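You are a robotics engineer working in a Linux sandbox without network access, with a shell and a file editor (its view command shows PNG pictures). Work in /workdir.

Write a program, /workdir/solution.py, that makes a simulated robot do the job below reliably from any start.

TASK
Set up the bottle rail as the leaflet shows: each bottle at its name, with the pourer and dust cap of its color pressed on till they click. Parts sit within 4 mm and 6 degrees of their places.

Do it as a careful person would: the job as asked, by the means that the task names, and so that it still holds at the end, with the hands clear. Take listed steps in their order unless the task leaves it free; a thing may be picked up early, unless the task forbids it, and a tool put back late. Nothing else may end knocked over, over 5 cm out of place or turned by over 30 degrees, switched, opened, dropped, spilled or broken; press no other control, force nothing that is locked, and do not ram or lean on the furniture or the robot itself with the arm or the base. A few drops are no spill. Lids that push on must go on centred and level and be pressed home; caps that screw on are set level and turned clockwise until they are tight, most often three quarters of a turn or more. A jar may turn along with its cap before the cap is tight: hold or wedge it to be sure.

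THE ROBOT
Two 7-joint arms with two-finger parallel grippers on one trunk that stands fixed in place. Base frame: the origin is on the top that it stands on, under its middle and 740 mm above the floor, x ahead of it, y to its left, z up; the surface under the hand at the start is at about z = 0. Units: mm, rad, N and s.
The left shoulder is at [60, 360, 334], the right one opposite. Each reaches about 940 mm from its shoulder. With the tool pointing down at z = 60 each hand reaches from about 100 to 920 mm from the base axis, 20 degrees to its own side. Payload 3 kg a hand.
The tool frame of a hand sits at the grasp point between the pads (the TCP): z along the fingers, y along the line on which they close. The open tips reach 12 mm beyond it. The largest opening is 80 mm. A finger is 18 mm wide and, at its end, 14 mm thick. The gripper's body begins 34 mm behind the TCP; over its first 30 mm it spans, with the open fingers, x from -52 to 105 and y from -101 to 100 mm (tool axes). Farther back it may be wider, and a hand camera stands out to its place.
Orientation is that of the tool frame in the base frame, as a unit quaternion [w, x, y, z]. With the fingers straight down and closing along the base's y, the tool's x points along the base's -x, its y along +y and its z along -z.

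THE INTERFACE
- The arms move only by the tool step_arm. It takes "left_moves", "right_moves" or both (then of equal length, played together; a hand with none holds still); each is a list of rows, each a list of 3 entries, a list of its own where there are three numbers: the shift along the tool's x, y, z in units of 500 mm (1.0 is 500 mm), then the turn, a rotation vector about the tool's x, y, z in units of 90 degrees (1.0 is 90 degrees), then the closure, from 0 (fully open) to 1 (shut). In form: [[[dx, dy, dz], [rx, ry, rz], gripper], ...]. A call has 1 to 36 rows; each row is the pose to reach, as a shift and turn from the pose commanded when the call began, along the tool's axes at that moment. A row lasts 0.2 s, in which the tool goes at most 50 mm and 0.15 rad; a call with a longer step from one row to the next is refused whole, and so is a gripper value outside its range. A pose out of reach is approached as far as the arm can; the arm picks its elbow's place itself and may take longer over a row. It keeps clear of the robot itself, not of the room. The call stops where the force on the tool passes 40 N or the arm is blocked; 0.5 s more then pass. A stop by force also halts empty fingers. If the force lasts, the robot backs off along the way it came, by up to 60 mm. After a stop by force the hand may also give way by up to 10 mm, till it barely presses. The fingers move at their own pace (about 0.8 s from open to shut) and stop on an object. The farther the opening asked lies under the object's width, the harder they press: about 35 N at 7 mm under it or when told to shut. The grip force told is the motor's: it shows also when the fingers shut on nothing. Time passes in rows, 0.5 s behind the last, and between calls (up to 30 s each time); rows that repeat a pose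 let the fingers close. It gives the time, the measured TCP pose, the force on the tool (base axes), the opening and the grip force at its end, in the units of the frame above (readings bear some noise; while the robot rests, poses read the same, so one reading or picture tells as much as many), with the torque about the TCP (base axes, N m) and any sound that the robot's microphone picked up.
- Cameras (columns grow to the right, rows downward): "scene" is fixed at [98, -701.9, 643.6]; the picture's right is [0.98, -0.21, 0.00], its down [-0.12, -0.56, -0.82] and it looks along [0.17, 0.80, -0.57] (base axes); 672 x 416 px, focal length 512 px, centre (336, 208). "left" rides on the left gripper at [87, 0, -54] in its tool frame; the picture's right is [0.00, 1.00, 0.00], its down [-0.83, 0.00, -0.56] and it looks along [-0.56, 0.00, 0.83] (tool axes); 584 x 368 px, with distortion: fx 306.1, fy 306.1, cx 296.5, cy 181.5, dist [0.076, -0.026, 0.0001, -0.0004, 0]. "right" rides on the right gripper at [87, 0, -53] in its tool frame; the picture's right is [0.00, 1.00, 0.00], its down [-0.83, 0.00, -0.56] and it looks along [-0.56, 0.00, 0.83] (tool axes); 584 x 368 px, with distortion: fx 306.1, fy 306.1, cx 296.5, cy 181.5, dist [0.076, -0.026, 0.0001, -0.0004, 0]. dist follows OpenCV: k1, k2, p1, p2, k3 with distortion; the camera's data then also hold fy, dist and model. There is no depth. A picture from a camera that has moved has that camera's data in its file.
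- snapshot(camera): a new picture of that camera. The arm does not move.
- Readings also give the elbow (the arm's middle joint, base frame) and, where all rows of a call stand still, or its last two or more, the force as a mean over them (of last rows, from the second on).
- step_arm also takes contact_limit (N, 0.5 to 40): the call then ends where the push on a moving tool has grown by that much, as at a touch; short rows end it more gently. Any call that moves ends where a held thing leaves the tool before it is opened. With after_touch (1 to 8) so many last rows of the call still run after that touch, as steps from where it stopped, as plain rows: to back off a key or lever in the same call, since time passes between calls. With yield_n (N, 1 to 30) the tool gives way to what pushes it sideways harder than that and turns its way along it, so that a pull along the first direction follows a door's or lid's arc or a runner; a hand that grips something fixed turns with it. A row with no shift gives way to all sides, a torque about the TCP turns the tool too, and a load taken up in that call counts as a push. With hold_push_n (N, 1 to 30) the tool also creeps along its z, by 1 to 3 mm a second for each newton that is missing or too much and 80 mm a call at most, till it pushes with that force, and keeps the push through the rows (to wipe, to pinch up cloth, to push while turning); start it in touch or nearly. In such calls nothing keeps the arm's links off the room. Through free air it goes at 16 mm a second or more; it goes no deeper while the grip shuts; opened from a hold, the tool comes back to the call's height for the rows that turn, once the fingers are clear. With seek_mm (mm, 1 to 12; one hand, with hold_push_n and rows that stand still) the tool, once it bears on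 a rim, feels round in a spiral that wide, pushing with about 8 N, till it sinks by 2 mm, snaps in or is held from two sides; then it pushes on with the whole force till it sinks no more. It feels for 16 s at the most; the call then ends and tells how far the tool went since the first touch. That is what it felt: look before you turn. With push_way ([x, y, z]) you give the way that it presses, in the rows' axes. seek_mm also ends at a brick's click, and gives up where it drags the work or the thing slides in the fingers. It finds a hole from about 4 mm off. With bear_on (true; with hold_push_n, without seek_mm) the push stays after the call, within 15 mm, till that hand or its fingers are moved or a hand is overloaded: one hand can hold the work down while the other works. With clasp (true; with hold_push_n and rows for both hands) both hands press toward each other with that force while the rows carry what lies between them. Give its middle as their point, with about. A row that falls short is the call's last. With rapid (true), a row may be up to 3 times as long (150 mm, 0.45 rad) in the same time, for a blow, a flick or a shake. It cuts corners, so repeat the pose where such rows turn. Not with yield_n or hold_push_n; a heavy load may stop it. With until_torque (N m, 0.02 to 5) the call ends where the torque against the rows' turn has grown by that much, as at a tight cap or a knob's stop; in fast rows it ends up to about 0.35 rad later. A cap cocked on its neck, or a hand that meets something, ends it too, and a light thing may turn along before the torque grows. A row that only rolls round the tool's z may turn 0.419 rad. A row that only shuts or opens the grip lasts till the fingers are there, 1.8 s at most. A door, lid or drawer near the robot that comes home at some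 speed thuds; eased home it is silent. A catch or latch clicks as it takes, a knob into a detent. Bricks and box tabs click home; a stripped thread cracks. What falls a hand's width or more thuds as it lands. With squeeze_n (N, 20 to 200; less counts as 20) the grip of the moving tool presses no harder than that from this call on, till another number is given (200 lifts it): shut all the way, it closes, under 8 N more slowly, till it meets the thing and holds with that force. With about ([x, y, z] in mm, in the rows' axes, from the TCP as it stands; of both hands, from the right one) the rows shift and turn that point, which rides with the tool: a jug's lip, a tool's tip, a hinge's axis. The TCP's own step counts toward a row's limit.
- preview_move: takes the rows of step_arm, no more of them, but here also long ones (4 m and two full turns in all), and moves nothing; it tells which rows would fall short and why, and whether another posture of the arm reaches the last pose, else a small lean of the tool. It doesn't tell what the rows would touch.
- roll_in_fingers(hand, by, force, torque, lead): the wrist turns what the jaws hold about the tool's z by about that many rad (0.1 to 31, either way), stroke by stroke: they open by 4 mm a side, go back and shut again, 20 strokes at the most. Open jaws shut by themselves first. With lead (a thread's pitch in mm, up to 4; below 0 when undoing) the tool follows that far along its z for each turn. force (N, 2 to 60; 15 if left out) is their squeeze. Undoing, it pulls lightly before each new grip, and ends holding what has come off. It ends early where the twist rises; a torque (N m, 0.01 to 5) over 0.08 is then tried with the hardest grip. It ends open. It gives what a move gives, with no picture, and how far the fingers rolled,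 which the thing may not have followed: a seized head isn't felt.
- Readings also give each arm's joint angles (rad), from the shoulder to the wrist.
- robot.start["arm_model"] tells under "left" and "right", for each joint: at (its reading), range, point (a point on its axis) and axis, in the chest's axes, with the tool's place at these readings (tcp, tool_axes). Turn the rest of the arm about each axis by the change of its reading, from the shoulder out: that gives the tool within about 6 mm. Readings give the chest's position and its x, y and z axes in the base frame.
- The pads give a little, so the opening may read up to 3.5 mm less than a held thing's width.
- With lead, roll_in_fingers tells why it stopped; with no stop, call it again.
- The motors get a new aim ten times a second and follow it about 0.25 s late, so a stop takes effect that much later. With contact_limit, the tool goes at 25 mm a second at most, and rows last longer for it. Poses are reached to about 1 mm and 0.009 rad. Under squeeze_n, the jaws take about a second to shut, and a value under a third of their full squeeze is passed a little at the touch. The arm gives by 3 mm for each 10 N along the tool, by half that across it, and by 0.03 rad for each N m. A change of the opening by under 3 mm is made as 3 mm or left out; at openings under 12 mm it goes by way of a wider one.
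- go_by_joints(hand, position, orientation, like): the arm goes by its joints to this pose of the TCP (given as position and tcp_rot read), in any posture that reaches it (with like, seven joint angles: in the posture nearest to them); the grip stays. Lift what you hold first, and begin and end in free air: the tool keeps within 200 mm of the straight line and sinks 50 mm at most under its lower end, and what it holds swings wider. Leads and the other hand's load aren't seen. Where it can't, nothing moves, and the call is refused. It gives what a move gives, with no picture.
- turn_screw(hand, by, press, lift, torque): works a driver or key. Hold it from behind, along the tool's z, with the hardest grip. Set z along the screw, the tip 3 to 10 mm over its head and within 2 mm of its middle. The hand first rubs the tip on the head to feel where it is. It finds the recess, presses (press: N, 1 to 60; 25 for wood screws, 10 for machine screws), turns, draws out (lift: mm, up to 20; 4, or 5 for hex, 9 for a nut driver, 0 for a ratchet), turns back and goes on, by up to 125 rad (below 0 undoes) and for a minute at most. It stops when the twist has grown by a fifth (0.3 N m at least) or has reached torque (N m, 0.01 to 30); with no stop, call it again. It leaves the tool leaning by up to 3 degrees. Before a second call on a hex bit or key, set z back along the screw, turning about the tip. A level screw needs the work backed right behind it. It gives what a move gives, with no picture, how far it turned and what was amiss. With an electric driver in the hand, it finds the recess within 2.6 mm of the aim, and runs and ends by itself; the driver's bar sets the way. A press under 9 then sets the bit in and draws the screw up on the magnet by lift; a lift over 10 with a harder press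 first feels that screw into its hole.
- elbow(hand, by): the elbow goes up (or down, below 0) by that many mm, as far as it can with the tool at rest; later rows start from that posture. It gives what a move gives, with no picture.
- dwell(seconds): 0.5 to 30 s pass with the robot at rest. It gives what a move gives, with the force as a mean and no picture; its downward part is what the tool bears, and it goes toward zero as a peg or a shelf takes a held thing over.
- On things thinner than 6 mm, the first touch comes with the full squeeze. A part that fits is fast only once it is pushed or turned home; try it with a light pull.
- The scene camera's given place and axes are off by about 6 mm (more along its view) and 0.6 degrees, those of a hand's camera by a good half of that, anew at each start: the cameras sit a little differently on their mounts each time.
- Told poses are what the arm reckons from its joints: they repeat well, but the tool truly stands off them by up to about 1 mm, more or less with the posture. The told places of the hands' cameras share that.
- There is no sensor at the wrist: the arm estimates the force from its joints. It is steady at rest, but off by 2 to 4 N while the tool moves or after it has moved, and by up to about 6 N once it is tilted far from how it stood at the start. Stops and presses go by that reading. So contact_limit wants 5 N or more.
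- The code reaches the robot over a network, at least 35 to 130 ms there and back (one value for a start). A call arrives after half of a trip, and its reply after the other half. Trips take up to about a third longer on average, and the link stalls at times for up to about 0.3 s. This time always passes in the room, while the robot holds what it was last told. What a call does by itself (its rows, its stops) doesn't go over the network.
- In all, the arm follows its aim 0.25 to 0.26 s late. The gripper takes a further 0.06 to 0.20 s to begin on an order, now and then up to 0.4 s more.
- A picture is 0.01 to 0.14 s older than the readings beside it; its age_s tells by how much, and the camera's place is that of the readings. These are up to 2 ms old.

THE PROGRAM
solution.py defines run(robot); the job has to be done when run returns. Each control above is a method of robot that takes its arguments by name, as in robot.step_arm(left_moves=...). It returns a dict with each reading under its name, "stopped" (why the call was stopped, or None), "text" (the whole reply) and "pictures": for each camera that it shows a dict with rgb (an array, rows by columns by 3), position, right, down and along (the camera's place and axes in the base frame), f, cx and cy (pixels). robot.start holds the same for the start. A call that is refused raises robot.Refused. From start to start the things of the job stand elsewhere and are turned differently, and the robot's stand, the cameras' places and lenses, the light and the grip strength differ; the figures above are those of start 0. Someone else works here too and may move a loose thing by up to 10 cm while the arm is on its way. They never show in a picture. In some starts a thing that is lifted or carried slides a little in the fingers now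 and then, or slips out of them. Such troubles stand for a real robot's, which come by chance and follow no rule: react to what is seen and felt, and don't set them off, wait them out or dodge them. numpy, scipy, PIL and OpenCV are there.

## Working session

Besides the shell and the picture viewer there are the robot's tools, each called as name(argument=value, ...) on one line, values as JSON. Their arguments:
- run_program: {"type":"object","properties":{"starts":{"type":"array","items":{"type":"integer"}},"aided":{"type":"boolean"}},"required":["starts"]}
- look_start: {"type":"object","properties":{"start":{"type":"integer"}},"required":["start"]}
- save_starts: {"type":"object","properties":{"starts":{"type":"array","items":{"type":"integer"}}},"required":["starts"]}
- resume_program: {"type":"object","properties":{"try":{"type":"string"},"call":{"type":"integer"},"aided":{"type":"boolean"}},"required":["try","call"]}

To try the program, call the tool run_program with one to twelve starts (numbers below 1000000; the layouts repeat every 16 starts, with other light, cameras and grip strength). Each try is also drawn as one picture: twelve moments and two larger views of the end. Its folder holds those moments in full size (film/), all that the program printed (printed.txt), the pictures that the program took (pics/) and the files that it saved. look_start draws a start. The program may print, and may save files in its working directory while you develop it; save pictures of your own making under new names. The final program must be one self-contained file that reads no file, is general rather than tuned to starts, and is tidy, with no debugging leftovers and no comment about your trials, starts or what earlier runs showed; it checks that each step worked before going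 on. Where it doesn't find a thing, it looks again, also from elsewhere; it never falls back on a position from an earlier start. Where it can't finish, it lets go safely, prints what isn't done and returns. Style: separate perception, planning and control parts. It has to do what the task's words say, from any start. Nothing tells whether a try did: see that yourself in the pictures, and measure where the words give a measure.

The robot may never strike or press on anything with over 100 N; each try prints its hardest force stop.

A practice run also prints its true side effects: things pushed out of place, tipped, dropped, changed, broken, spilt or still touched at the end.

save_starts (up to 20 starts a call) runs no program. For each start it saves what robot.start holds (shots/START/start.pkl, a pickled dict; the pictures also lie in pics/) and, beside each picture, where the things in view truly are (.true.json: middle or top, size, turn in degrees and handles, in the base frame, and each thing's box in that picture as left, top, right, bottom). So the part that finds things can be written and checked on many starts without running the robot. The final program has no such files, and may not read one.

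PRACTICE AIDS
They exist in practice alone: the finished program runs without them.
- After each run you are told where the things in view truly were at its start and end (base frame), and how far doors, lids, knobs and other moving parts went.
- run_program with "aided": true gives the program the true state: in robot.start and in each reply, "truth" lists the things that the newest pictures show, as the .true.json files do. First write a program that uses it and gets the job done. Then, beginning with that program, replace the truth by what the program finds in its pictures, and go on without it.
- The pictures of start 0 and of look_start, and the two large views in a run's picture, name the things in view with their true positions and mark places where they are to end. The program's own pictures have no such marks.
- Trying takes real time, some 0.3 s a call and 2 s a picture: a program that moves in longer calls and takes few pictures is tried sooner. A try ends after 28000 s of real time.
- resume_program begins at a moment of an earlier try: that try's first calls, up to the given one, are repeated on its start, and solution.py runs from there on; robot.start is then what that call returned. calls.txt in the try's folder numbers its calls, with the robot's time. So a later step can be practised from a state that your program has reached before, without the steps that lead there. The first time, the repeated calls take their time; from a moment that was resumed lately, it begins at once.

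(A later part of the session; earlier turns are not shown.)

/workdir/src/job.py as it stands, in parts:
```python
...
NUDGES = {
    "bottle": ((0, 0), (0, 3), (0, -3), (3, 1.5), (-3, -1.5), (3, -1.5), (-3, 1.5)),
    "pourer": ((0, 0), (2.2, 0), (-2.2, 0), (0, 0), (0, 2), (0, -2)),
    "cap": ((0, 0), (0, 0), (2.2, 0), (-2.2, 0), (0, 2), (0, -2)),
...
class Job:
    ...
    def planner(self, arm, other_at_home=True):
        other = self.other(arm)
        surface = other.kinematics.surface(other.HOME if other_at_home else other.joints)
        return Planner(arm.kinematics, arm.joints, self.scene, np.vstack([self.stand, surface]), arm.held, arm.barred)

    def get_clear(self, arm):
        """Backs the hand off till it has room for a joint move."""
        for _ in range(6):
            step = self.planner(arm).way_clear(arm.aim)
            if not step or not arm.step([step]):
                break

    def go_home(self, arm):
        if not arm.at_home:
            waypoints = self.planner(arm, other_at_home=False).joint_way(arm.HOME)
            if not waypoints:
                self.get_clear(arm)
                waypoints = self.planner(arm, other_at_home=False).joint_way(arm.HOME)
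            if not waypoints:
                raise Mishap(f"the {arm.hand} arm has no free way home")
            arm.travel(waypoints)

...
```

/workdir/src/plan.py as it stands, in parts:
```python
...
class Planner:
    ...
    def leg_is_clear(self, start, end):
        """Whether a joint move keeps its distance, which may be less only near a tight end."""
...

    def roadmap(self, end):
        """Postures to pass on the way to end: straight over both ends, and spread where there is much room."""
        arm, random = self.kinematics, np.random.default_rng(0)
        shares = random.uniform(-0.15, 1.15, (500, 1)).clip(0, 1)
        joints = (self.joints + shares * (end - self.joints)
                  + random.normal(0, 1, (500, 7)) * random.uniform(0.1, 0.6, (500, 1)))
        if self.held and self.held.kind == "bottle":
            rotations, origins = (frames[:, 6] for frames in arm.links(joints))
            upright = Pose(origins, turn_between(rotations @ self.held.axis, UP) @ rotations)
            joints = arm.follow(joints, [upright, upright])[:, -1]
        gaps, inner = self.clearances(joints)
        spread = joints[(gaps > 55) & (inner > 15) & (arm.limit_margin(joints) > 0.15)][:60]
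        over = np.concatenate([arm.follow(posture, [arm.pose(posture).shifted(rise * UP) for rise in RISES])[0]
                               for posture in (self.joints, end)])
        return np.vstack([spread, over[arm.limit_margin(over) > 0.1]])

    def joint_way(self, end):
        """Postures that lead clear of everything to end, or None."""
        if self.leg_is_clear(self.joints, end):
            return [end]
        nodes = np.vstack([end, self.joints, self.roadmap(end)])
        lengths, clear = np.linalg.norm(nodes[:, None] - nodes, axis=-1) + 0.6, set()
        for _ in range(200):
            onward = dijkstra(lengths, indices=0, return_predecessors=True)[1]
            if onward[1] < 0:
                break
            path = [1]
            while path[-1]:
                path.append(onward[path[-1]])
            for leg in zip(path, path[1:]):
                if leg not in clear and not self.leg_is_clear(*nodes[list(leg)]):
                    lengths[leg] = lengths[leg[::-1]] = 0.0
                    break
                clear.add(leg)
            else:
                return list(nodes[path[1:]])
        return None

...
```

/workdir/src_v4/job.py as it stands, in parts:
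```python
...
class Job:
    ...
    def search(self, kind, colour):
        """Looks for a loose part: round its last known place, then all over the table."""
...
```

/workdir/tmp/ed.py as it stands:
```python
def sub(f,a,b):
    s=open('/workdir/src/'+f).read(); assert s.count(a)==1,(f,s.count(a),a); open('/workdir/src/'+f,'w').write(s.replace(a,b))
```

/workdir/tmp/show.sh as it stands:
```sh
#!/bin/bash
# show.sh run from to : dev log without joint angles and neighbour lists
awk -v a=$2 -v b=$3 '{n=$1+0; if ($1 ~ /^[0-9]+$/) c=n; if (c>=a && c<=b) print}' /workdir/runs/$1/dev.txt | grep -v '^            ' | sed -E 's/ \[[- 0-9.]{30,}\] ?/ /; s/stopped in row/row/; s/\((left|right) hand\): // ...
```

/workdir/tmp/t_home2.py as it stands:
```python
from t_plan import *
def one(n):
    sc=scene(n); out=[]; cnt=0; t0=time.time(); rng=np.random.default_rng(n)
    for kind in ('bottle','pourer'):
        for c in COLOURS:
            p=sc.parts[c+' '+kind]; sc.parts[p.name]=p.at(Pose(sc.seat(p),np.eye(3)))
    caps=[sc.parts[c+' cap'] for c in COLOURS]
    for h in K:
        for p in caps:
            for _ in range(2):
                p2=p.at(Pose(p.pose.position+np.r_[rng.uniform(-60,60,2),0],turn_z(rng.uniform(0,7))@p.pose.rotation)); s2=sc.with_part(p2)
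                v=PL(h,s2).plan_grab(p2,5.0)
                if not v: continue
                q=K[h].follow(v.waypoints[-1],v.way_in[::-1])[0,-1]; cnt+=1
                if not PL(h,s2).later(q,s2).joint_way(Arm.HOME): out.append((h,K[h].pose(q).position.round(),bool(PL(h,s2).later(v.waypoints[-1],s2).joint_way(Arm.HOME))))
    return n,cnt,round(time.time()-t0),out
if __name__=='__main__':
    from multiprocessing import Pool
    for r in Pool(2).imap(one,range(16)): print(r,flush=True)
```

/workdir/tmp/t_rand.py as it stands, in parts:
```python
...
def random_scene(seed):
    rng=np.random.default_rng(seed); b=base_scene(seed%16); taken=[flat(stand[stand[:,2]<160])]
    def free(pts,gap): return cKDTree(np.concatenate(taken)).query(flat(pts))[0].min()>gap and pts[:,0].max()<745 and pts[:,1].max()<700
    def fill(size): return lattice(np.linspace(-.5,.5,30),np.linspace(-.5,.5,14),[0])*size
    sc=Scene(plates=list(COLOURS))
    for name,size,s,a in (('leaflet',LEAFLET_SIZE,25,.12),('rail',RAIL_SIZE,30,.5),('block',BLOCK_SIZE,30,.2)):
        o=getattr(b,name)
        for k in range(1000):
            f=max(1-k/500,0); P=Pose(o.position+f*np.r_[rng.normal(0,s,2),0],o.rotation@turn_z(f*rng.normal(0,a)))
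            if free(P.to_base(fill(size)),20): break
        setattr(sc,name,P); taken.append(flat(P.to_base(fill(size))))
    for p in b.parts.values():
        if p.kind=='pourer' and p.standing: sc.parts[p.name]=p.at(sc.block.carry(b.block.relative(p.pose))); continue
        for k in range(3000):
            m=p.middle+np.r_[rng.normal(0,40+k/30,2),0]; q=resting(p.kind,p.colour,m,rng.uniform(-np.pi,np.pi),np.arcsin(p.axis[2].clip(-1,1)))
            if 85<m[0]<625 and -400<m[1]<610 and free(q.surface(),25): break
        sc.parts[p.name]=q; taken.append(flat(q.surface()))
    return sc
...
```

```bash
cd /workdir; tmp/show.sh 031_start1000 80 116 190 | grep -v " st l [12]  "; head -31 runs/031_start1000/dev.txt | grep -v "^     " | grep -E "rail|fixture"; echo; head -33 runs/031_start1008/dev.txt | grep -E "rail|fixture"; tmp/show.sh 031_start1008 122 175 190 | grep -v " st r [123]  "
```

```text
 80  124 measure_held yellow bottle 0.72 shift [-0.5  0.   0.1] turn 0.2 err(depth,lat,z) [ 0.5 -0.5  0.1] tilt 0/1
 80  124 measure_rail 0.85 n56 shift [ 2.8 -1.1  0. ] true [276.0, 17.0, 25.0] got [277.2  17.3   0. ]
 80  124 push_home goal [272.5  53.1 150.3] slant 15
 82  128   st l 20 8.0 [273.4, 53.8, 186.0] F [1.5, -0.7, -3.9] w 26.5 37.9  STOP row 8 limit
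 86  131 measure_held yellow bottle 0.74 shift [0.1 0.1 0. ] turn 0.1 err(depth,lat,z) [-0.2 -0.5  0.2] tilt 1/1
 86  131 measure_rail 0.85 n54 shift [ 3.2 -1.2  0. ] true [276.0, 17.0, 25.0] got [277.6  17.2   0. ]
 86  131 push_home goal [276.3  57.6 150.3] slant 15
 88  134   st l 20 8.0 [275.1, 56.9, 186.3] F [1.6, -1.5, -2.0] w 26.5 38.1  STOP row 8 limit
 92  137 measure_held yellow bottle 0.76 shift [ 0.  0. -0.] turn 0.0 err(depth,lat,z) [ 0.5 -0.7  0.9] tilt 1/1
 92  137 measure_rail 0.86 n54 shift [ 3.2 -0.9  0. ] true [276.0, 17.0, 25.0] got [277.6  17.5   0. ]
 92  137 push_home goal [275.5  52.3 150.3] slant 15
 94  141   st l 20 8.0 [275.5, 52.8, 185.7] F [1.3, -0.1, -3.0] w 26.5 37.7  STOP row 8 limit
 98  144 measure_held yellow bottle 0.74 shift [-0.1  0.1 -0. ] turn 0.1 err(depth,lat,z) [0.2 0.4 0.7] tilt 0/0
 98  144 measure_rail 0.86 n55 shift [ 2.7 -1.2  0. ] true [276.0, 17.0, 25.0] got [277.1  17.2   0. ]
 98  144 push_home goal [273.   58.5 150.3] slant 15
100  148   st l 20 8.0 [273.0, 57.8, 186.4] F [1.4, -0.4, -3.6] w 26.5 37.9  STOP row 8 limit
104  150 measure_held yellow bottle 0.77 shift [ 1.3  0.1 -0.4] turn 0.6 err(depth,lat,z) [ 0.3 -0.5  0.4] tilt 0/0
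104  150 measure_rail 0.85 n55 shift [ 3. -1.  0.] true [276.0, 17.0, 25.0] got [277.4  17.4   0. ]
104  150 push_home goal [277.4  54.5 150.3] slant 15
106  154   st l 20 8.0 [277.3, 55.2, 185.7] F [1.0, 0.9, -2.3] w 26.5 37.9  STOP row 8 limit
110  157 measure_held yellow bottle 0.75 shift [-0.1  0.2 -0. ] turn 0.1 err(depth,lat,z) [ 0.6 -0.2  0.6] tilt 0/0
110  157 measure_rail 0.85 n56 shift [ 3.1 -0.9  0. ] true [276.0, 17.0, 25.0] got [277.5  17.6   0. ]
110  157 push_home goal [270.8  56.2 150.2] slant 15
112  160   st l 20 8.0 [272.2, 55.5, 186.4] F [1.6, -0.9, -3.6] w 26.2 38.7  STOP row 8 limit
113  161 MISHAP the yellow bottle does not go home
 22   29 find_fixture rail 0.76 [274.9  18.6   0. ]
 22   29 find_fixture leaflet 0.68 [646.8  47.2   0. ]
 22   29 find_fixture block 0.80 [ 409.2 -224.2    0. ]
 25   46 measure_rail 0.79 n256 shift [-0.4 -0.1  0. ] true [276.0, 17.0, 25.0] got [274.4  18.4   0. ]

 22   29 find_fixture rail 0.73 [338.9  50.9   0. ]
 22   29 find_fixture leaflet 0.70 [652.7  42.3   0. ]
 22   29 find_fixture block 0.88 [ 355.9 -244.4    0. ]
 26   47 measure_rail 0.83 n254 shift [-0.4  0.   0. ] true [338.0, 52.0, 25.0] got [338.4  50.9   0. ]
123  199   st r 6 8.0 [262.3, 373.0, 142.7] F [-0.9, -0.9, 0.0] w 49.0 0.0 
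123  199 take_hold 0.65 err(depth,lat,z) [ 0.4  0.4 -0.5] tilt 0/0
125  202   st r 6  [261.6, 373.2, 288.2] F [-1.5, 0.7, -3.2] w 27.0 30.6 
126  205   gj r [368. 185. 257.] dq 0.77 dt 3.0 off 0.01 
127  206   gj r [175.  81. 278.] dq 0.64 dt 1.8 off 0.01 
128  208   gj r [228.  36. 296.] dq 0.46 dt 1.3 off 0.01 
130  209 measure_held blue bottle 0.85 shift [-3.1  0.5  0.5] turn 2.5 err(depth,lat,z) [-0.3  0.3  1.8] tilt 2/0
133  212 measure_held blue bottle 0.87 shift [ 0.1  0.1 -0.1] turn 0.1 err(depth,lat,z) [ 0.2 -0.2  2.5] tilt 0/2
133  212 measure_rail 0.00 n0 shift [0. 0. 0.] true [338.0, 52.0, 25.0] got [337.5  52.1   0. ]
136  214 measure_held blue bottle 0.88 shift [-0.4 -0.1  0.3] turn 0.2 err(depth,lat,z) [ 0.2 -0.7  1.6] tilt 0/2
136  214 measure_rail 0.97 n14 shift [ 0.4 -1.3  0. ] true [338.0, 52.0, 25.0] got [337.9  50.8   0. ]
136  214 push_home goal [228.6  33.2 149.7] slant 27
138  218   st r 20 8.0 [228.7, 33.4, 186.2] F [0.7, 0.7, -2.8] w 27.0 30.1  STOP row 7 limit
142  220 measure_held blue bottle 0.89 shift [-1.9 -0.2  1.1] turn 0.9 err(depth,lat,z) [ 0.4 -0.1  1.9] tilt 1/2
142  220 measure_rail 0.93 n9 shift [ 0.4 -1.3  0. ] true [338.0, 52.0, 25.0] got [338.   50.7   0. ]
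142  220 push_home goal [231.4  34.2 149.7] slant 27
144  223   st r 20 8.0 [231.8, 33.9, 193.0] F [-0.4, 0.3, -2.9] w 27.0 30.3  STOP row 5 limit
148  226 measure_held blue bottle 0.89 shift [-0.1 -0.   0.1] turn 0.0 err(depth,lat,z) [-0.3 -0.2  1.5] tilt 0/3
148  226 measure_rail 1.00 n9 shift [ 0.5 -1.1  0. ] true [338.0, 52.0, 25.0] got [338.  51.   0.]
148  226 push_home goal [225.7  32.1 149.8] slant 27
150  229   st r 20 8.0 [224.9, 33.3, 193.0] F [1.2, 0.9, -1.7] w 27.0 29.6  STOP row 5 limit
154  232 measure_held blue bottle 0.89 shift [-0.  0.  0.] turn 0.0 err(depth,lat,z) [ 0.6 -0.1  1.9] tilt 0/3
154  232 measure_rail 1.00 n9 shift [ 0.6 -1.4  0. ] true [338.0, 52.0, 25.0] got [338.2  50.7   0. ]
154  232 push_home goal [228.9  36.5 149.8] slant 26
156  234   st r 20 8.0 [229.3, 35.3, 192.7] F [0.4, 0.2, -1.7] w 27.0 30.4  STOP row 5 limit
160  237 measure_held blue bottle 0.89 shift [-0.  0.  0.] turn 0.0 err(depth,lat,z) [ 0.3 -0.2  2. ] tilt 0/2
160  237 measure_rail 0.96 n9 shift [ 0.7 -1.4  0. ] true [338.0, 52.0, 25.0] got [338.2  50.7   0. ]
160  237 push_home goal [228.1  29.8 149.8] slant 26
162  240   st r 20 8.0 [227.9, 30.2, 186.8] F [0.9, 0.2, -1.4] w 27.0 29.6  STOP row 8 limit
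166  243 measure_held blue bottle 0.89 shift [-0.   0.   0.1] turn 0.0 err(depth,lat,z) [ 0.6 -0.2  1.5] tilt 0/2
166  243 measure_rail 1.00 n10 shift [ 0.4 -1.3  0. ] true [338.0, 52.0, 25.0] got [337.9  50.8   0. ]
166  243 push_home goal [226.1  35.5 149.9] slant 26
168  246   st r 20 8.0 [226.3, 36.0, 193.1] F [1.0, 0.3, -1.4] w 27.0 29.4  STOP row 6 limit
172  249 measure_held blue bottle 0.89 shift [-0.1 -0.   0.1] turn 0.0 err(depth,lat,z) [ 0.6 -0.2  1.6] tilt 0/3
172  249 measure_rail 1.00 n9 shift [ 0.7 -1.2  0. ] true [338.0, 52.0, 25.0] got [338.3  50.9   0. ]
172  249 push_home goal [231.   30.9 149.9] slant 26
174  252   st r 20 8.0 [230.5, 30.6, 185.5] F [0.9, 0.1, -2.1] w 27.0 30.0  STOP row 8 limit
175  253 MISHAP the blue bottle does not go home
```

```bash
cd /workdir; cat src/see1.py src/see2.py
```

```text
EDGE_BIAS = 0.25


class Picture:
    """One picture of a hand camera, with the camera's pose and maps of what its pixels show."""

    def __init__(self, shot, camera, tool, opening):
        self.rgb = np.asarray(shot["rgb"], np.float32)
        self.camera, self.tool, self.opening = camera, tool, opening
        self.focal = np.array([shot["f"], shot.get("fy", shot["f"])])
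        self.centre = np.array([shot["cx"], shot["cy"]])
        self.distortion = np.array(shot.get("dist", np.zeros(5)), float)

    def seen_from(self, camera, tool):
        """The same picture with other poses of the camera and the tool."""
        other = copy.copy(self)
        other.maps = self.maps
        other.camera, other.tool = camera, tool
        return other

    def behind(self, parts):
        """The same picture with what these parts cover marked as hidden."""
        other = copy.copy(self)
        covered = self.mask([part.surface() for part in parts], 2)
        other.maps = {**self.maps, "open": self.maps["open"] * ~covered}
        return other

    def project(self, points):
        local = self.camera.to_local(points)
        flat = np.clip(local[..., :2] / np.maximum(local[..., 2:], 1.0), -5.0, 5.0)
        k1, k2, p1, p2 = self.distortion[:4]
        square = np.minimum((flat ** 2).sum(axis=-1, keepdims=True), 1.6)
        bent = flat * (1 + k1 * square + k2 * square ** 2 + 2 * (flat @ [[p2], [p1]]))
        return (bent + square * [p2, p1]) * self.focal + self.centre

    def on_plane(self, pixels, height):
        """Where the rays through the pixels meet the level plane at that height."""
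        flat = ((np.asarray(pixels, float) - self.centre) / self.focal).reshape(-1, 1, 2)
        flat = cv2.undistortPoints(flat, np.eye(3), self.distortion)[:, 0]
        rays = np.c_[flat, np.ones(len(flat))] @ self.camera.rotation.T
        lengths = (height - self.camera.position[2]) / np.minimum(rays[:, 2:], -1e-3)
        return (self.camera.position + lengths * rays).reshape(np.shape(pixels)[:-1] + (3,))

    def sample(self, name, pixels, outside=0.0):
        """A map's values at the pixels."""
        pixels = np.asarray(pixels, np.float32)
        return map_coordinates(self.maps[name], [pixels[..., 1], pixels[..., 0]], order=1,
                               cval=outside)

    def shows(self, points):
        """Which of the points are in the picture and not behind a finger."""
        return self.sample("open", self.project(points)) > 0.99

    def mask(self, solids, margin=0):
        """The pixels that convex solids, given by their corners, cover."""
        covered = np.zeros(self.rgb.shape[:2], np.uint8)
        for corners in solids:
            hull = cv2.convexHull(np.round(self.project(corners)).astype(np.int32))
            cv2.fillConvexPoly(covered, hull, 1)
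        return cv2.dilate(covered, np.ones((2 * margin + 1,) * 2, np.uint8)) > 0

    @cached_property
    def maps(self):
        """Each colour's map is about 1 on a part of that colour and 0 or less elsewhere."""
        red, green, blue = cv2.GaussianBlur(self.rgb, (0, 0), 0.6).transpose(2, 0, 1)
        total = red + green + blue + 60
        maps = {
            "green": (green - np.maximum(red, blue)) / total / 0.17,
            "blue": (blue - red) / total / 0.18,
            "red": ((red - 2 * green + blue) / total - 0.06) / 0.26,
            "yellow": (np.minimum(2 * green - red - blue, red - blue) / total - 0.04) / 0.15,
            "dark": (150 - np.maximum(red, np.maximum(green, blue))) / 100,
            "bright": (total - 60) / 400,
            "whiteness": np.minimum(red, np.minimum(green, blue)) / 200,
            "pale": 1 - (np.abs(red - green) + np.abs(green - blue)) / total / 0.24,
        }
        maps["yellow"] -= 2 * cv2.dilate(np.maximum(maps["green"], 0), np.ones((5, 5)))
        fingers = [self.tool.to_base(box_corners(box)) for box in finger_boxes(self.opening)]
        maps["open"] = (~self.mask(fingers, 1)).astype(np.float32)
        return maps


@dataclass
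class Edge:
    """Points of a thing's outline in its own axes, and the map that falls there, going outward."""
    points: np.ndarray
    tangents: np.ndarray
    inside: np.ndarray
    shown_by: str
    on_finger: bool = False


def straight_edge(start, end, inside, shown_by, count, **options):
    points = np.linspace(start, end, count + 2)[1:-1]
    tangents = np.tile(unit(np.subtract(end, start)), (count, 1))
    return Edge(points, tangents, np.array(inside, float), shown_by, **options)


def round_edge(centre, radius, shown_by, count, hole=False, **options):
    points = circle(centre, radius, count)
    inside = 2 * points - centre if hole else np.array(centre, float)
    return Edge(points, np.cross(UP, points - centre) / radius, inside, shown_by, **options)


def edge_pixels(picture, pose, edge):
    """Where an edge lies in the picture: its pixels, and the directions along it and outward."""
    pixels = picture.project(pose.to_base(edge.points))
    along = unit(picture.project(pose.to_base(edge.points + 0.1 * edge.tangents)) - pixels + 1e-9)
    normals = along[:, ::-1] * [1.0, -1.0]
    outward = ((pixels - picture.project(pose.to_base(edge.inside))) * normals).sum(axis=1)
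    return pixels, along, normals * np.where(outward < 0, -1.0, 1.0)[:, None]


def best_shift(picture, pose, outline, shifts, blur):
    """The one of the shifts that puts the outline on the most edges, give or take blur pixels."""
    scores = np.zeros(len(shifts))
    for edge in outline:
        normals = edge_pixels(picture, pose, edge)[2][::2]
        pixels = picture.project(pose.to_base(edge.points[::2]) + shifts[:, None])
        inner, outer = (picture.sample(edge.shown_by, pixels + side * normals, np.nan) for side in (-blur, blur))
        scores += np.nansum((inner - outer).clip(-0.4, 0.4), axis=1)
    return shifts[scores.argmax()]


def match_edge(picture, pose, edge, reach):
    """Seeks the edge within reach pixels: its points, their normals, pixels and weights."""
    pixels, along, normals = edge_pixels(picture, pose, edge)
    steps = np.arange(-reach - 1.5, reach + 1.6, 0.5)
    probes = pixels[:, None] + steps[:, None] * normals[:, None]
    values = sum(picture.sample(edge.shown_by, probes + side * along[:, None], np.nan)
                 for side in (-0.7, 0.7)) / 2
    if not edge.on_finger:
        values[picture.sample("open", probes) < 0.99] = np.nan
    fall = values[:, :-4] - values[:, 4:]
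    in_view = np.isfinite(fall[:, fall.shape[1] // 2])
    fall = np.nan_to_num(fall)
    steps = steps[2:-2]
    peaks = (fall[:, 1:-1] >= fall[:, :-2]) & (fall[:, 1:-1] >= fall[:, 2:])
    best = (peaks * fall[:, 1:-1] / (1 + (steps[1:-1] / (reach + 1)) ** 2)).argmax(axis=1) + 1
    before, at, after = (fall[np.arange(len(fall)), best + k] for k in (-1, 0, 1))
    offsets = steps[best] + np.clip(0.25 * (after - before) / (2 * at - before - after + 1e-6), -0.5, 0.5)
    weights = np.clip(at / 0.2 - 0.25, 0, 1) * (at >= np.maximum(before, after))
    found = pixels + offsets[:, None] * normals
    return edge.points[in_view], normals[in_view], found[in_view], weights[in_view]


@dataclass
class Fit:
    pose: Pose
    support: float
    points: int


def fit_outline(pictures, place, outline, spread, reaches):
    """Finds the values for which the thing's outline, at the pose place(values), lies on edges.

    The values start from zero and are held to it loosely, by their spread. One more is added,
    for the pixels by which all edges may seem to lie too far in or out. The support is the share
    of the outline in view that was met.
    """
    spread = np.r_[spread, EDGE_BIAS]
    values = np.zeros(len(spread))
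    for reach in reaches:
        pose, matches = place(values[:-1]), []
        for picture in pictures:
            parts = [match_edge(picture, pose, edge, reach) for edge in outline(pose, picture)]
            if parts:
                matches.append((picture, *map(np.concatenate, zip(*parts))))
        if sum(len(match[1]) for match in matches) < 6:
            return Fit(pose, 0.0, 0)
        weights = np.concatenate([match[4] for match in matches])

        def misses(trial):
            moved = place(trial[:-1])
            return np.concatenate([((picture.project(moved.to_base(points)) - found) * normals).sum(1)
                                   for picture, points, normals, found, _ in matches]) + trial[-1]

        miss = misses(values)
        slopes = np.stack([(misses(values + 0.01 * step) - miss) / 0.01 for step in np.diag(spread)], 1)
        step = np.zeros(len(spread))
        for scale in np.geomspace(reach, max(reach / 4, 0.6), 5):
            trust = 0.5 * weights / (1 + ((miss + slopes @ step) / scale) ** 2) ** 2
            step = np.linalg.solve(slopes.T * trust @ slopes + np.eye(len(spread)),
                                   -slopes.T * trust @ miss - values / spread)
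        values = values + step * spread
    met = np.minimum(2 * weights, 1) / (1 + (misses(values) / 1.0) ** 2)
    return Fit(place(values[:-1]), float(met.mean()), len(met))
def pad_outline(opening):
    """The edges of the two dark finger pads that the hand's camera sees, in the tool's axes."""
    edges = []
    for side in (-1.0, 1.0):
        mirror, face = np.array([1.0, side, 1.0]), np.array([0.0, side * opening / 2, 0.0])
        for start, end, count in PAD_EDGES:
            edges.append(straight_edge(face + mirror * start, face + mirror * end,
                                       face + mirror * (2, 3, 0), "dark", count, on_finger=True))
    return edges


def calibrate_mount(picture):
    """The camera's true pose in the tool's axes, from where a picture in these shows the pads."""
    told, outline = picture.camera, pad_outline(picture.opening)
    shift = best_shift(picture, ORIGIN, outline, lattice(*[np.arange(-16, 16.1, 1.6)] * 3), 3.0)

    def place(values):
        turn = turn_by(values[3:])
        return Pose(told.position - turn @ told.position + shift + values[:3], turn)

    fit = fit_outline([picture], place, lambda *_: outline, [8, 8, 8, 0.005, 0.005, 0.005], (6, 4, 2, 2))
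    return fit.pose.relative(told), fit.support
```

```bash
cd /workdir; cat /tmp/bash_jobs.1000/5daee306b18f/stdout | tail -5; cat > solution.py <<'EOF'
import numpy as np
from scipy.spatial.transform import Rotation
def run(robot):
    R=dict(robot.start); h='left' if R['left_grasp_force']>10 else 'right'
    rot=lambda: Rotation.from_quat(np.roll(R[h+'_tcp_rot'],-1)).as_matrix()
    aim=[np.array(R[h+'_position'],float)]; M=rot(); top=aim[0].copy()
    def go(p,stride,**k):
        n=min(int(np.linalg.norm(p-aim[0])/stride)+1,36)
        rows=[[(M.T@(p-aim[0])*(i+1)/n/500).tolist(),[0,0,0],1.0] for i in range(n)]
        r=robot.step_arm(**{h+'_moves':rows},**k); R.update(r)
        aim[0]=np.array(R[h+'_position'],float) if r['stopped'] else p
        return r
    f=open('probe.txt','w')
    offs=[(0,0),(2,0),(0,2),(-2,0),(0,-2),(2,2),(-2,2),(-2,-2),(2,-2),(4,0),(0,4),(-4,0),(0,-4),(0,0)]
    for dx,dy in offs:
        p=top+[dx,dy,0]; go(p,30); out=[]
        for lim in (8,14,22):
            r=go(np.r_[p[:2],168.0],3.0,contact_limit=lim)
            out.append('L%d %s F%s T%s'%(lim,(np.array(R[h+'_position'])-[*top[:2],0]).round(1),R[h+'_contact_force'],R[h+'_wrist_torque']))
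            if not r['stopped']: break
        print((dx,dy),*out,sep='\n     ',file=f,flush=True)
        go(np.r_[aim[0][:2],top[2]],30)
EOF
```

```text
(9, 15, 102, [])
(10, 14, 105, [])
(11, 16, 86, [])
(12, 14, 76, [])
(13, 14, 76, [('right', array([ 199., -172.,  108.]), False)])
```

resume_program(try="031_start1000", call=75, aided=true)

```text
start 1000: the program ran to its end; ended at 202 s after 64 calls; force stops 0; side effects: sr bottle yellow is still touched; picture: runs/034_start1000/film.png
truly, at the start (base frame, mm): bottle rail middle [276.0, 17.0, 25.0], turned -90.0 degrees; small light rum bottle middle [361.0, 373.0, 78.0], turned 17.0 degrees; small gold rum bottle middle [468.0, 155.0, 78.0], turned 23.0 degrees; small dark rum bottle middle [173.0, 220.0, 78.0], turned 162.0 degrees; small lime juice bottle middle [577.0, 352.0, 78.0], turned -85.0 degrees; blue pourer middle [473.0, -228.0, 14.0], turned 30.0 degrees; blue dust cap middle [318.0, -338.0, 8.0], turned 174.0 degrees; yellow pourer middle [385.0, -156.0, 42.0], turned -70.0 degrees; red pourer middle [487.0, -284.0, 14.0], turned -9.0 degrees; red dust cap middle [395.0, -82.0, 8.0], turned -146.0 degrees; green pourer middle [402.0, -203.0, 42.0], turned -70.0 degrees; green dust cap middle [210.0, -314.0, 8.0], turned -165.0 degrees; leaflet middle [647.0, 45.0, 133.0], turned -94.0 degrees; drying block middle [410.0, -226.0, 14.0], turned -70.0 degrees
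truly, at the end (base frame, mm): bottle rail middle [276.0, 17.0, 25.0], turned -90.0 degrees; small gold rum bottle middle [265.0, 62.0, 140.0], turned 10.0 degrees; small lime juice bottle middle [577.0, 352.0, 78.0], turned -85.0 degrees; blue pourer middle [473.0, -228.0, 14.0], turned 30.0 degrees; blue dust cap middle [318.0, -338.0, 8.0], turned 174.0 degrees; yellow pourer middle [385.0, -156.0, 42.0], turned -70.0 degrees; red pourer middle [487.0, -284.0, 14.0], turned -9.0 degrees; red dust cap middle [395.0, -82.0, 8.0], turned -146.0 degrees; green pourer middle [402.0, -203.0, 42.0], turned -70.0 degrees; green dust cap middle [210.0, -314.0, 8.0], turned -165.0 degrees; drying block middle [410.0, -226.0, 14.0], turned -70.0 degrees; leaflet middle [647.0, 45.0, 133.0], turned -94.0 degrees
```

```bash
cd /workdir; cat runs/034_start1000/probe.txt; tail -3 /tmp/bash_jobs.1000/5daee306b18f/stdout
```

```text
(0, 0)
     L8 [  0.7  -0.3 167.8] F[1.3, -0.6, -3.8] T[0.01, 0.4, 0.09]
(2, 0)
     L8 [  2.2   0.  167.9] F[0.2, -0.5, -4.4] T[0.22, 0.33, 0.21]
(0, 2)
     L8 [  0.4   1.1 186. ] F[1.9, -0.1, -4.0] T[0.02, 0.2, 0.12]
     L14 [  0.9   1.5 186.2] F[2.5, -1.5, -3.5] T[-0.11, 0.06, 0.09]
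     L22 [  0.3   1.3 186.1] F[2.5, -1.5, -2.5] T[-0.06, 0.21, 0.11]
(-2, 0)
     L8 [ -1.3   0.5 186.4] F[1.1, -1.4, -3.6] T[0.02, 0.17, 0.03]
     L14 [ -1.1   0.5 186.4] F[2.4, -0.3, -3.3] T[-0.02, 0.05, 0.12]
     L22 [ -1.2   0.2 186.7] F[3.7, -0.1, -2.3] T[0.02, 0.1, 0.08]
(0, -2)
     L8 [ -0.8  -0.9 167.2] F[3.5, -1.0, -4.1] T[0.1, -0.1, 0.27]
(2, 2)
     L8 [  1.1   2.4 186.4] F[0.7, -1.8, -4.1] T[-0.07, 0.2, 0.1]
     L14 [  1.1   2.  186.4] F[0.9, -1.3, -4.5] T[0.04, 0.15, 0.03]
     L22 [  2.8   0.5 186.1] F[1.0, -1.5, -3.4] T[0.1, 0.24, 0.01]
(-2, 2)
     L8 [ -2.2   1.5 192.9] F[0.7, 0.4, -2.5] T[0.04, 0.32, 0.05]
     L14 [ -2.4   1.5 192.8] F[0.6, -0.1, -2.8] T[0.14, 0.32, 0.03]
     L22 [ -1.2   1.7 192.4] F[0.5, -1.0, -2.4] T[0.2, 0.26, 0.03]
(-2, -2)
     L8 [ -3.5  -2.2 193. ] F[0.3, -1.2, -3.0] T[0.2, 0.25, 0.11]
     L14 [ -3.7  -2.2 193. ] F[0.0, -0.2, -2.3] T[0.12, 0.27, 0.07]
     L22 [ -2.9  -2.  192.6] F[0.0, 0.1, -2.2] T[0.1, 0.15, 0.07]
(2, -2)
     L8 [  0.7  -1.7 192.2] F[0.0, -0.5, -2.2] T[0.15, 0.19, 0.1]
     L14 [  1.6  -2.6 192. ] F[0.1, -0.1, -1.6] T[0.16, 0.14, 0.06]
     L22 [  4.   -4.5 191.4] F[0.7, -0.6, -2.0] T[0.09, 0.23, 0.07]
(4, 0)
     L8 [  4.1  -0.2 191.9] F[-0.2, 0.1, -2.9] T[0.01, 0.16, -0.02]
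     L14 [ 4.40e+00 -1.00e-01  1.92e+02] F[-0.4, -0.7, -1.4] T[0.08, 0.15, -0.07]
     L22 [  5.   -0.6 192. ] F[-0.2, -1.0, -0.3] T[0.09, 0.12, -0.03]
(0, 4)
     L8 [ -1.    5.1 192.6] F[-0.2, -0.1, -3.0] T[0.0, 0.33, 0.11]
     L14 [ -0.6   4.7 192.6] F[-0.1, 0.5, -1.9] T[-0.02, 0.25, 0.11]
     L22 [-1.000e-01  3.600e+00  1.924e+02] F[0.4, -0.1, -2.0] T[0.01, 0.22, 0.07]
(-4, 0)
     L8 [ -5.3   1.2 192.7] F[0.9, -0.8, -4.0] T[0.02, 0.37, 0.21]
     L14 [ -5.4   1.  192.7] F[1.0, -1.2, -3.4] T[0.12, 0.29, 0.21]
     L22 [-2.600e+00 -1.000e-01  1.921e+02] F[1.4, -0.5, -2.8] T[0.03, 0.39, 0.16]
(0, -4)
     L8 [  0.5  -3.9 191.9] F[0.8, -0.5, -3.2] T[0.04, 0.18, 0.12]
     L14 [  0.6  -4.3 191.8] F[0.5, -0.9, -1.8] T[0.13, 0.26, 0.05]
     L22 [  1.2  -5.  191.9] F[1.2, -1.0, -1.1] T[0.15, 0.23, 0.08]
(0, 0)
     L8 [ -1.3   0.2 192.2] F[0.8, -0.2, -3.0] T[0.14, 0.29, 0.09]
     L14 [ -0.5  -0.6 192. ] F[0.9, -0.9, -2.5] T[0.11, 0.23, 0.09]
     L22 [  1.4  -1.6 191.7] F[0.3, -0.3, -3.0] T[0.06, 0.26, 0.09]
(13, 14, 76, [('right', array([ 199., -172.,  108.]), False)])
(14, 16, 79, [('right', array([-375., -272.,  309.]), True)])
(15, 16, 88, [('right', array([-375., -272.,  309.]), True)])
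```

```bash
cd /workdir; cat > tmp/entrystat.py <<'EOF'
import re,glob,sys,collections
kind=sys.argv[1]; C=collections.Counter()
for f in sorted(glob.glob('/workdir/runs/*/dev.txt')):
    run=f.split('/')[-2]
    if run<sys.argv[2]: continue
    for blk in open(f).read().split('==== choose')[1:]:
        m=re.match(r' (\w+) (\w+) (\w+) \[(.*?)\] (aside)? ?az (-?\d+) lean (-?\d+)',blk)
        if not m or m[3]!=kind or m[5]: continue
        L=blk.split('\n'); res=[]
        for i,l in enumerate(L):
            g=re.search(r'push_home goal \[(.*?)\] slant (\d+)',l)
            if g:
                z=float(g[1].split()[2]); last=None
                for l2 in L[i+1:i+7]:
                    s=re.search(r' st \w \d+ 8.0 \[(.*?)\]',l2)
                    if s: last=float(s[1].split(',')[2])-z
                    if 'push_home' in l2: break
                res.append(last); sl=g[2]
        if res:
            C[len(res)]+=1
            if len(res)>1: print(run,m[1][0],m[2],'slant',sl,[None if r is None else round(r) for r in res],'NOT' if 'does not go home' in blk else '')
print(sorted(C.items()))
EOF
python3 tmp/entrystat.py bottle 019; python3 tmp/entrystat.py pourer 019;  python3 tmp/entrystat.py cap 019
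```

```text
019_start53 r green slant 14 [36, 1] 
019_start56 l blue slant 28 [36, 2] 
019_start66 r yellow slant 28 [36, 36, 36, 36, 36, 36] NOT
022_start55 r green slant 46 [35, 1] 
022_start59 r green slant 29 [35, 1] 
024_start64 r blue slant 29 [35, 1] 
026_start76 l blue slant 46 [42, 42, 42, 36, 42, 1] 
028_start71 r blue slant 14 [35, 36, 1] 
028_start72 l blue slant 27 [37, 3] 
031_start1000 l yellow slant 15 [35, 36, 36, 35, 36, 35, 36] NOT
031_start1000 l green slant 2 [36, 36, 1] 
031_start1002 r yellow slant 14 [38, 4] 
031_start1002 l blue slant 61 [36, 36, 36, 1] 
031_start1004 l blue slant 63 [35, 36, 36, 1] 
031_start1008 r blue slant 26 [36, 43, 43, 43, 37, 43, 36] NOT
[(1, 131), (2, 7), (3, 2), (4, 2), (6, 2), (7, 2)]
[(1, 126)]
019_start53 r green slant 34 [20, 27, 2] 
019_start56 l yellow slant 59 [26, 28, 3] 
019_start61 l yellow slant 41 [19, 2] 
[(1, 118), (2, 1), (3, 2)]
```

```bash
cd /workdir/tmp
python3 - <<'EOF'
from ed import sub
sub('plan.py','def roadmap(self, end):','def roadmap(self, end, seed):')
sub('plan.py','np.random.default_rng(0)\n        shares','np.random.default_rng(seed)\n        shares')
sub('plan.py','''    def joint_way(self, end):
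        """Postures that lead clear of everything to end, or None."""
        if self.leg_is_clear(self.joints, end):
            return [end]
        nodes = np.vstack([end, self.joints, self.roadmap(end)])
''','''    def joint_way(self, end, attempts=1):
        """Postures that lead clear of everything to end, or None."""
        if self.leg_is_clear(self.joints, end):
            return [end]
        return next(filter(None, (self.way_over(self.roadmap(end, seed), end) for seed in range(attempts))), None)

    def way_over(self, roadmap, end):
        """The shortest clear way to end that passes only postures of the roadmap, or None."""
        nodes = np.vstack([end, self.joints, roadmap])
''')
sub('job.py','''            waypoints = self.planner(arm, other_at_home=False).joint_way(arm.HOME)
            if not waypoints:
                self.get_clear(arm)
                waypoints = self.planner(arm, other_at_home=False).joint_way(arm.HOME)
''','''            waypoints = self.planner(arm, other_at_home=False).joint_way(arm.HOME, attempts=2)
            if not waypoints:
                self.get_clear(arm)
                waypoints = self.planner(arm, other_at_home=False).joint_way(arm.HOME, attempts=12)
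''')
sub('job.py','''    "bottle": ((0, 0), (0, 3), (0, -3), (3, 1.5), (-3, -1.5), (3, -1.5), (-3, 1.5)),
''','''    "bottle": ((0, 0), (2.2, 1.2), (-2.2, -1.2), (2.2, -1.2), (-2.2, 1.2), (0, 2.5), (0, -2.5),
               (4.4, 0), (-4.4, 0), (2.2, 3.8), (-2.2, -3.8), (2.2, -3.8), (-2.2, 3.8)),
''')
EOF
sed -i 's/if not PL(h,s2).later(q,s2).joint_way(Arm.HOME): out.append(.*/if q.max()<8 and not PL(h,s2).later(q,s2).joint_way(Arm.HOME): pl=PL(h,s2).later(q,s2); out.append((h,K[h].pose(q).position.round(),[bool(pl.way_over(pl.roadmap(Arm.HOME,s),Arm.HOME)) for s in range(12)],q.round(2),[w.round(2) for w in v.waypoints]))/; s/range(16)/[13]/' t_home2.py; export OMP_NUM_THREADS=1 OPENBLAS_NUM_THREADS=1; python3 t_home2.py
```

```text
(13, 14, 88, [('right', array([ 199., -172.,  108.]), [False, True, False, True, False, False, False, False, True, True, True, False], array([ 0.83,  0.17, -0.15,  2.64, -2.77, -0.51,  0.47]), [array([-0.74, -0.22,  0.37,  2.28, -1.01,  0.68,  0.16]), array([ 0.11,  0.14, -0.4 ,  2.78, -2.44, -0.27,  0.03]), array([ 0.83,  0.17, -0.15,  2.64, -2.77, -0.51,  0.47])])])
```

```bash
cd /workdir; tmp/show.sh 031_start1003 65 72 170; echo; tmp/show.sh 031_start1007 96 102 170; echo; tmp/show.sh 031_start1007 140 147 170; echo; tmp/show.sh 031_start1007 323 345 170; grep -c slipped runs/0{19,22,24,25}_*/printed.txt | tr '\n' ' '
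```

```text
 65  114   st r 1  [463.3, 421.2, 165.1] F [-2.8, 1.3, 3.1] w 48.3 0.0 
 66  116   st r 7 8.0 [467.7, 442.3, 144.1] F [-2.1, -0.5, 1.2] w 48.3 0.0 
 66  116 take_hold 0.60 err(depth,lat,z) [ 2.  -0.1  0.2] tilt 0/0
 67  118   st r 1  [467.9, 442.2, 144.2] F [-2.0, 0.5, 2.1] w 26.8 37.7 
 68  119   st r 8  [467.0, 442.3, 254.9] F [-1.9, 1.6, 2.4] w 0.0 29.2  STOP row 5 the held thing left the tool; the commanded pose is now the measured one
 68  119 MISHAP the yellow bottle slipped out of the fingers
 69  120   gj r [452. 436. 281.] dq 0.12 dt 1.1 off 0.01 
 70  124   gj r [491.  30. 440.] dq 1.65 dt 3.5 off 0.00 
 71  126   gj r [ 522. -610.  390.] dq 0.89 dt 2.3 off 0.07 
 72  128   gj l [521. 474. 341.] dq 0.65 dt 1.7 off 0.04 

 96  193   st l 1  [437.4, 503.2, 171.1] F [0.2, -0.3, 2.1] w 48.0 0.0 
 97  195   st l 6 8.0 [430.4, 502.4, 142.4] F [1.6, 0.0, 1.7] w 48.0 0.1 
 97  195 take_hold 0.70 err(depth,lat,z) [-0.3  0.3 -0.8] tilt 0/0
 98  196   st l 1  [430.6, 502.4, 142.9] F [0.9, 0.3, 3.1] w 26.5 39.2 
 99  198   st l 8  [430.2, 501.2, 222.7] F [-0.3, 0.0, -0.6] w 0.0 28.4  STOP row 4 the held thing left the tool; the commanded pose is now the measured one
 99  198 MISHAP the green bottle slipped out of the fingers
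100  200   gj l [485. 465. 345.] dq 0.78 dt 1.9 off 0.02 
101  201   st l 1  [484.4, 464.6, 345.2] F [-1.4, -0.2, -1.9] w 80.0 0.0 

140  275   st l 1  [365.0, 561.5, 164.7] F [-0.2, 0.4, 1.7] w 48.6 0.0 
141  277   st l 7 8.0 [347.0, 551.5, 143.2] F [0.8, 0.4, 2.1] w 48.6 0.1 
141  277 take_hold 0.82 err(depth,lat,z) [ 1.4 -0.  -0.4] tilt 0/0
142  278   st l 1  [347.1, 551.4, 143.6] F [0.4, 0.4, 3.8] w 26.6 39.1 
143  279   st l 8  [346.6, 551.2, 224.2] F [-1.1, 0.0, -0.3] w 0.0 30.4  STOP row 4 the held thing left the tool; the commanded pose is now the measured one
143  279 MISHAP the blue bottle slipped out of the fingers
144  283   gj l [401. 515. 345.] dq 2.16 dt 3.8 off 0.00 
145  285   st l 1  [400.0, 514.9, 344.7] F [-0.4, 1.1, -0.5] w 79.7 0.1 
147  286 find_parts 
147  286 
==== choose left blue bottle [346. 551.  72.]  az 200 lean 60 h 143 open 48 cost 2.5 cpu 11

323  580   st r 1  [301.8, -223.3, 42.4] F [0.1, 1.7, -1.8] w 37.6 0.0 
324  582   st r 7 8.0 [300.2, -238.1, 15.9] F [0.6, 2.6, -0.6] w 37.6 0.0 
324  582 take_hold 0.93 err(depth,lat,z) [ 0.3 -0.2 -0. ] tilt 94/94 yaw 85/85
325  583   st r 1  [300.4, -238.4, 15.9] F [1.4, 1.3, 0.7] w 11.6 3.7 
326  586   st r 10  [303.6, -191.6, 248.9] F [0.2, 3.4, -0.5] w 11.5 3.5 
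327  588   gj r [376. 117. 298.] dq 0.08 dt 2.1 off 2.35  STOP stopped the held thing left the tool; the commanded pose is now the measured one HEARD thud, thud
328  588 MISHAP the green cap slipped out of the fingers
329  590   gj r [ 301. -124.  349.] dq 0.44 dt 1.7 off 0.01  HEARD thud
330  591   st r 1  [301.2, -123.9, 349.6] F [-0.2, 1.5, -1.3] w 80.0 0.0 
332  592   (truth moved) green dust cap [293.0, -345.0, 12.0] -> [318.0, -366.0, 8.0] 93
332  592 find_parts 
332  592 
==== choose right blue cap [ 169. -158.    8.]  az 0 lean -38 h 19 open 38 cost 2.3 cpu 6
333  601   gj r [ 214. -165.  199.] dq 1.38 dt 9.2 off 0.02 
334  603   gj r [156. -98. 241.] dq 0.56 dt 1.7 off 0.02 
335  604   st r 1  [155.6, -97.8, 241.5] F [-0.5, -0.3, 0.1] w 37.9 0.1 
336  606   st r 6  [155.6, -97.5, 91.6] F [-0.4, 2.7, 1.5] w 37.9 0.0 
338  607 find_parts 
339  609   st r 2  [163.9, -132.6, 46.2] F [0.2, -0.2, 1.0] w 37.9 0.1 
342  611   st r 1  [165.1, -136.6, 40.1] F [0.5, 2.3, 1.6] w 37.9 0.0 
343  613   st r 7 8.0 [168.8, -155.1, 16.5] F [-1.8, 3.8, -0.7] w 37.9 0.1 
343  613 take_hold 0.93 err(depth,lat,z) [ 0.1  0.3 -0.2] tilt 94/94 yaw 102/102
344  614   st r 1  [168.8, -155.1, 16.5] F [-1.7, 3.9, -0.6] w 11.8 3.6 
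345  617   st r 10  [156.5, -98.3, 241.4] F [1.4, 2.0, 0.2] w 11.8 3.6 
runs/019_start52/printed.txt:0 runs/019_start53/printed.txt:2 runs/019_start56/printed.txt:0 runs/019_start57/printed.txt:0 runs/019_start61/printed.txt:1 runs/019_start66/printed.txt:0 runs/022_start52/printed.txt:0 runs/022_start53/printed.txt:2 runs/022_start54/printed.txt:0 runs/022_start55/printed.txt:1 runs/022_start58/printed.txt:0 runs/022_start59/printed.txt:0 runs/024_start60/printed.txt:0 runs/024_start62/printed.txt:0 runs/024_start63/printed.txt:1 runs/024_start64/printed.txt:0 runs/024_start65/printed.txt:0 runs/024_start67/printed.txt:0 runs/025_start68/printed.txt:0 runs/025_start69/printed.txt:0 runs/025_start70/printed.txt:0 runs/025_start71/printed.txt:0 runs/025_start72/printed.txt:2 runs/025_start73/printed.txt:0 runs/025_start74/printed.txt:0 runs/025_start75/printed.txt:0 runs/025_start76/printed.txt:0 runs/025_start77/printed.txt:0 
```

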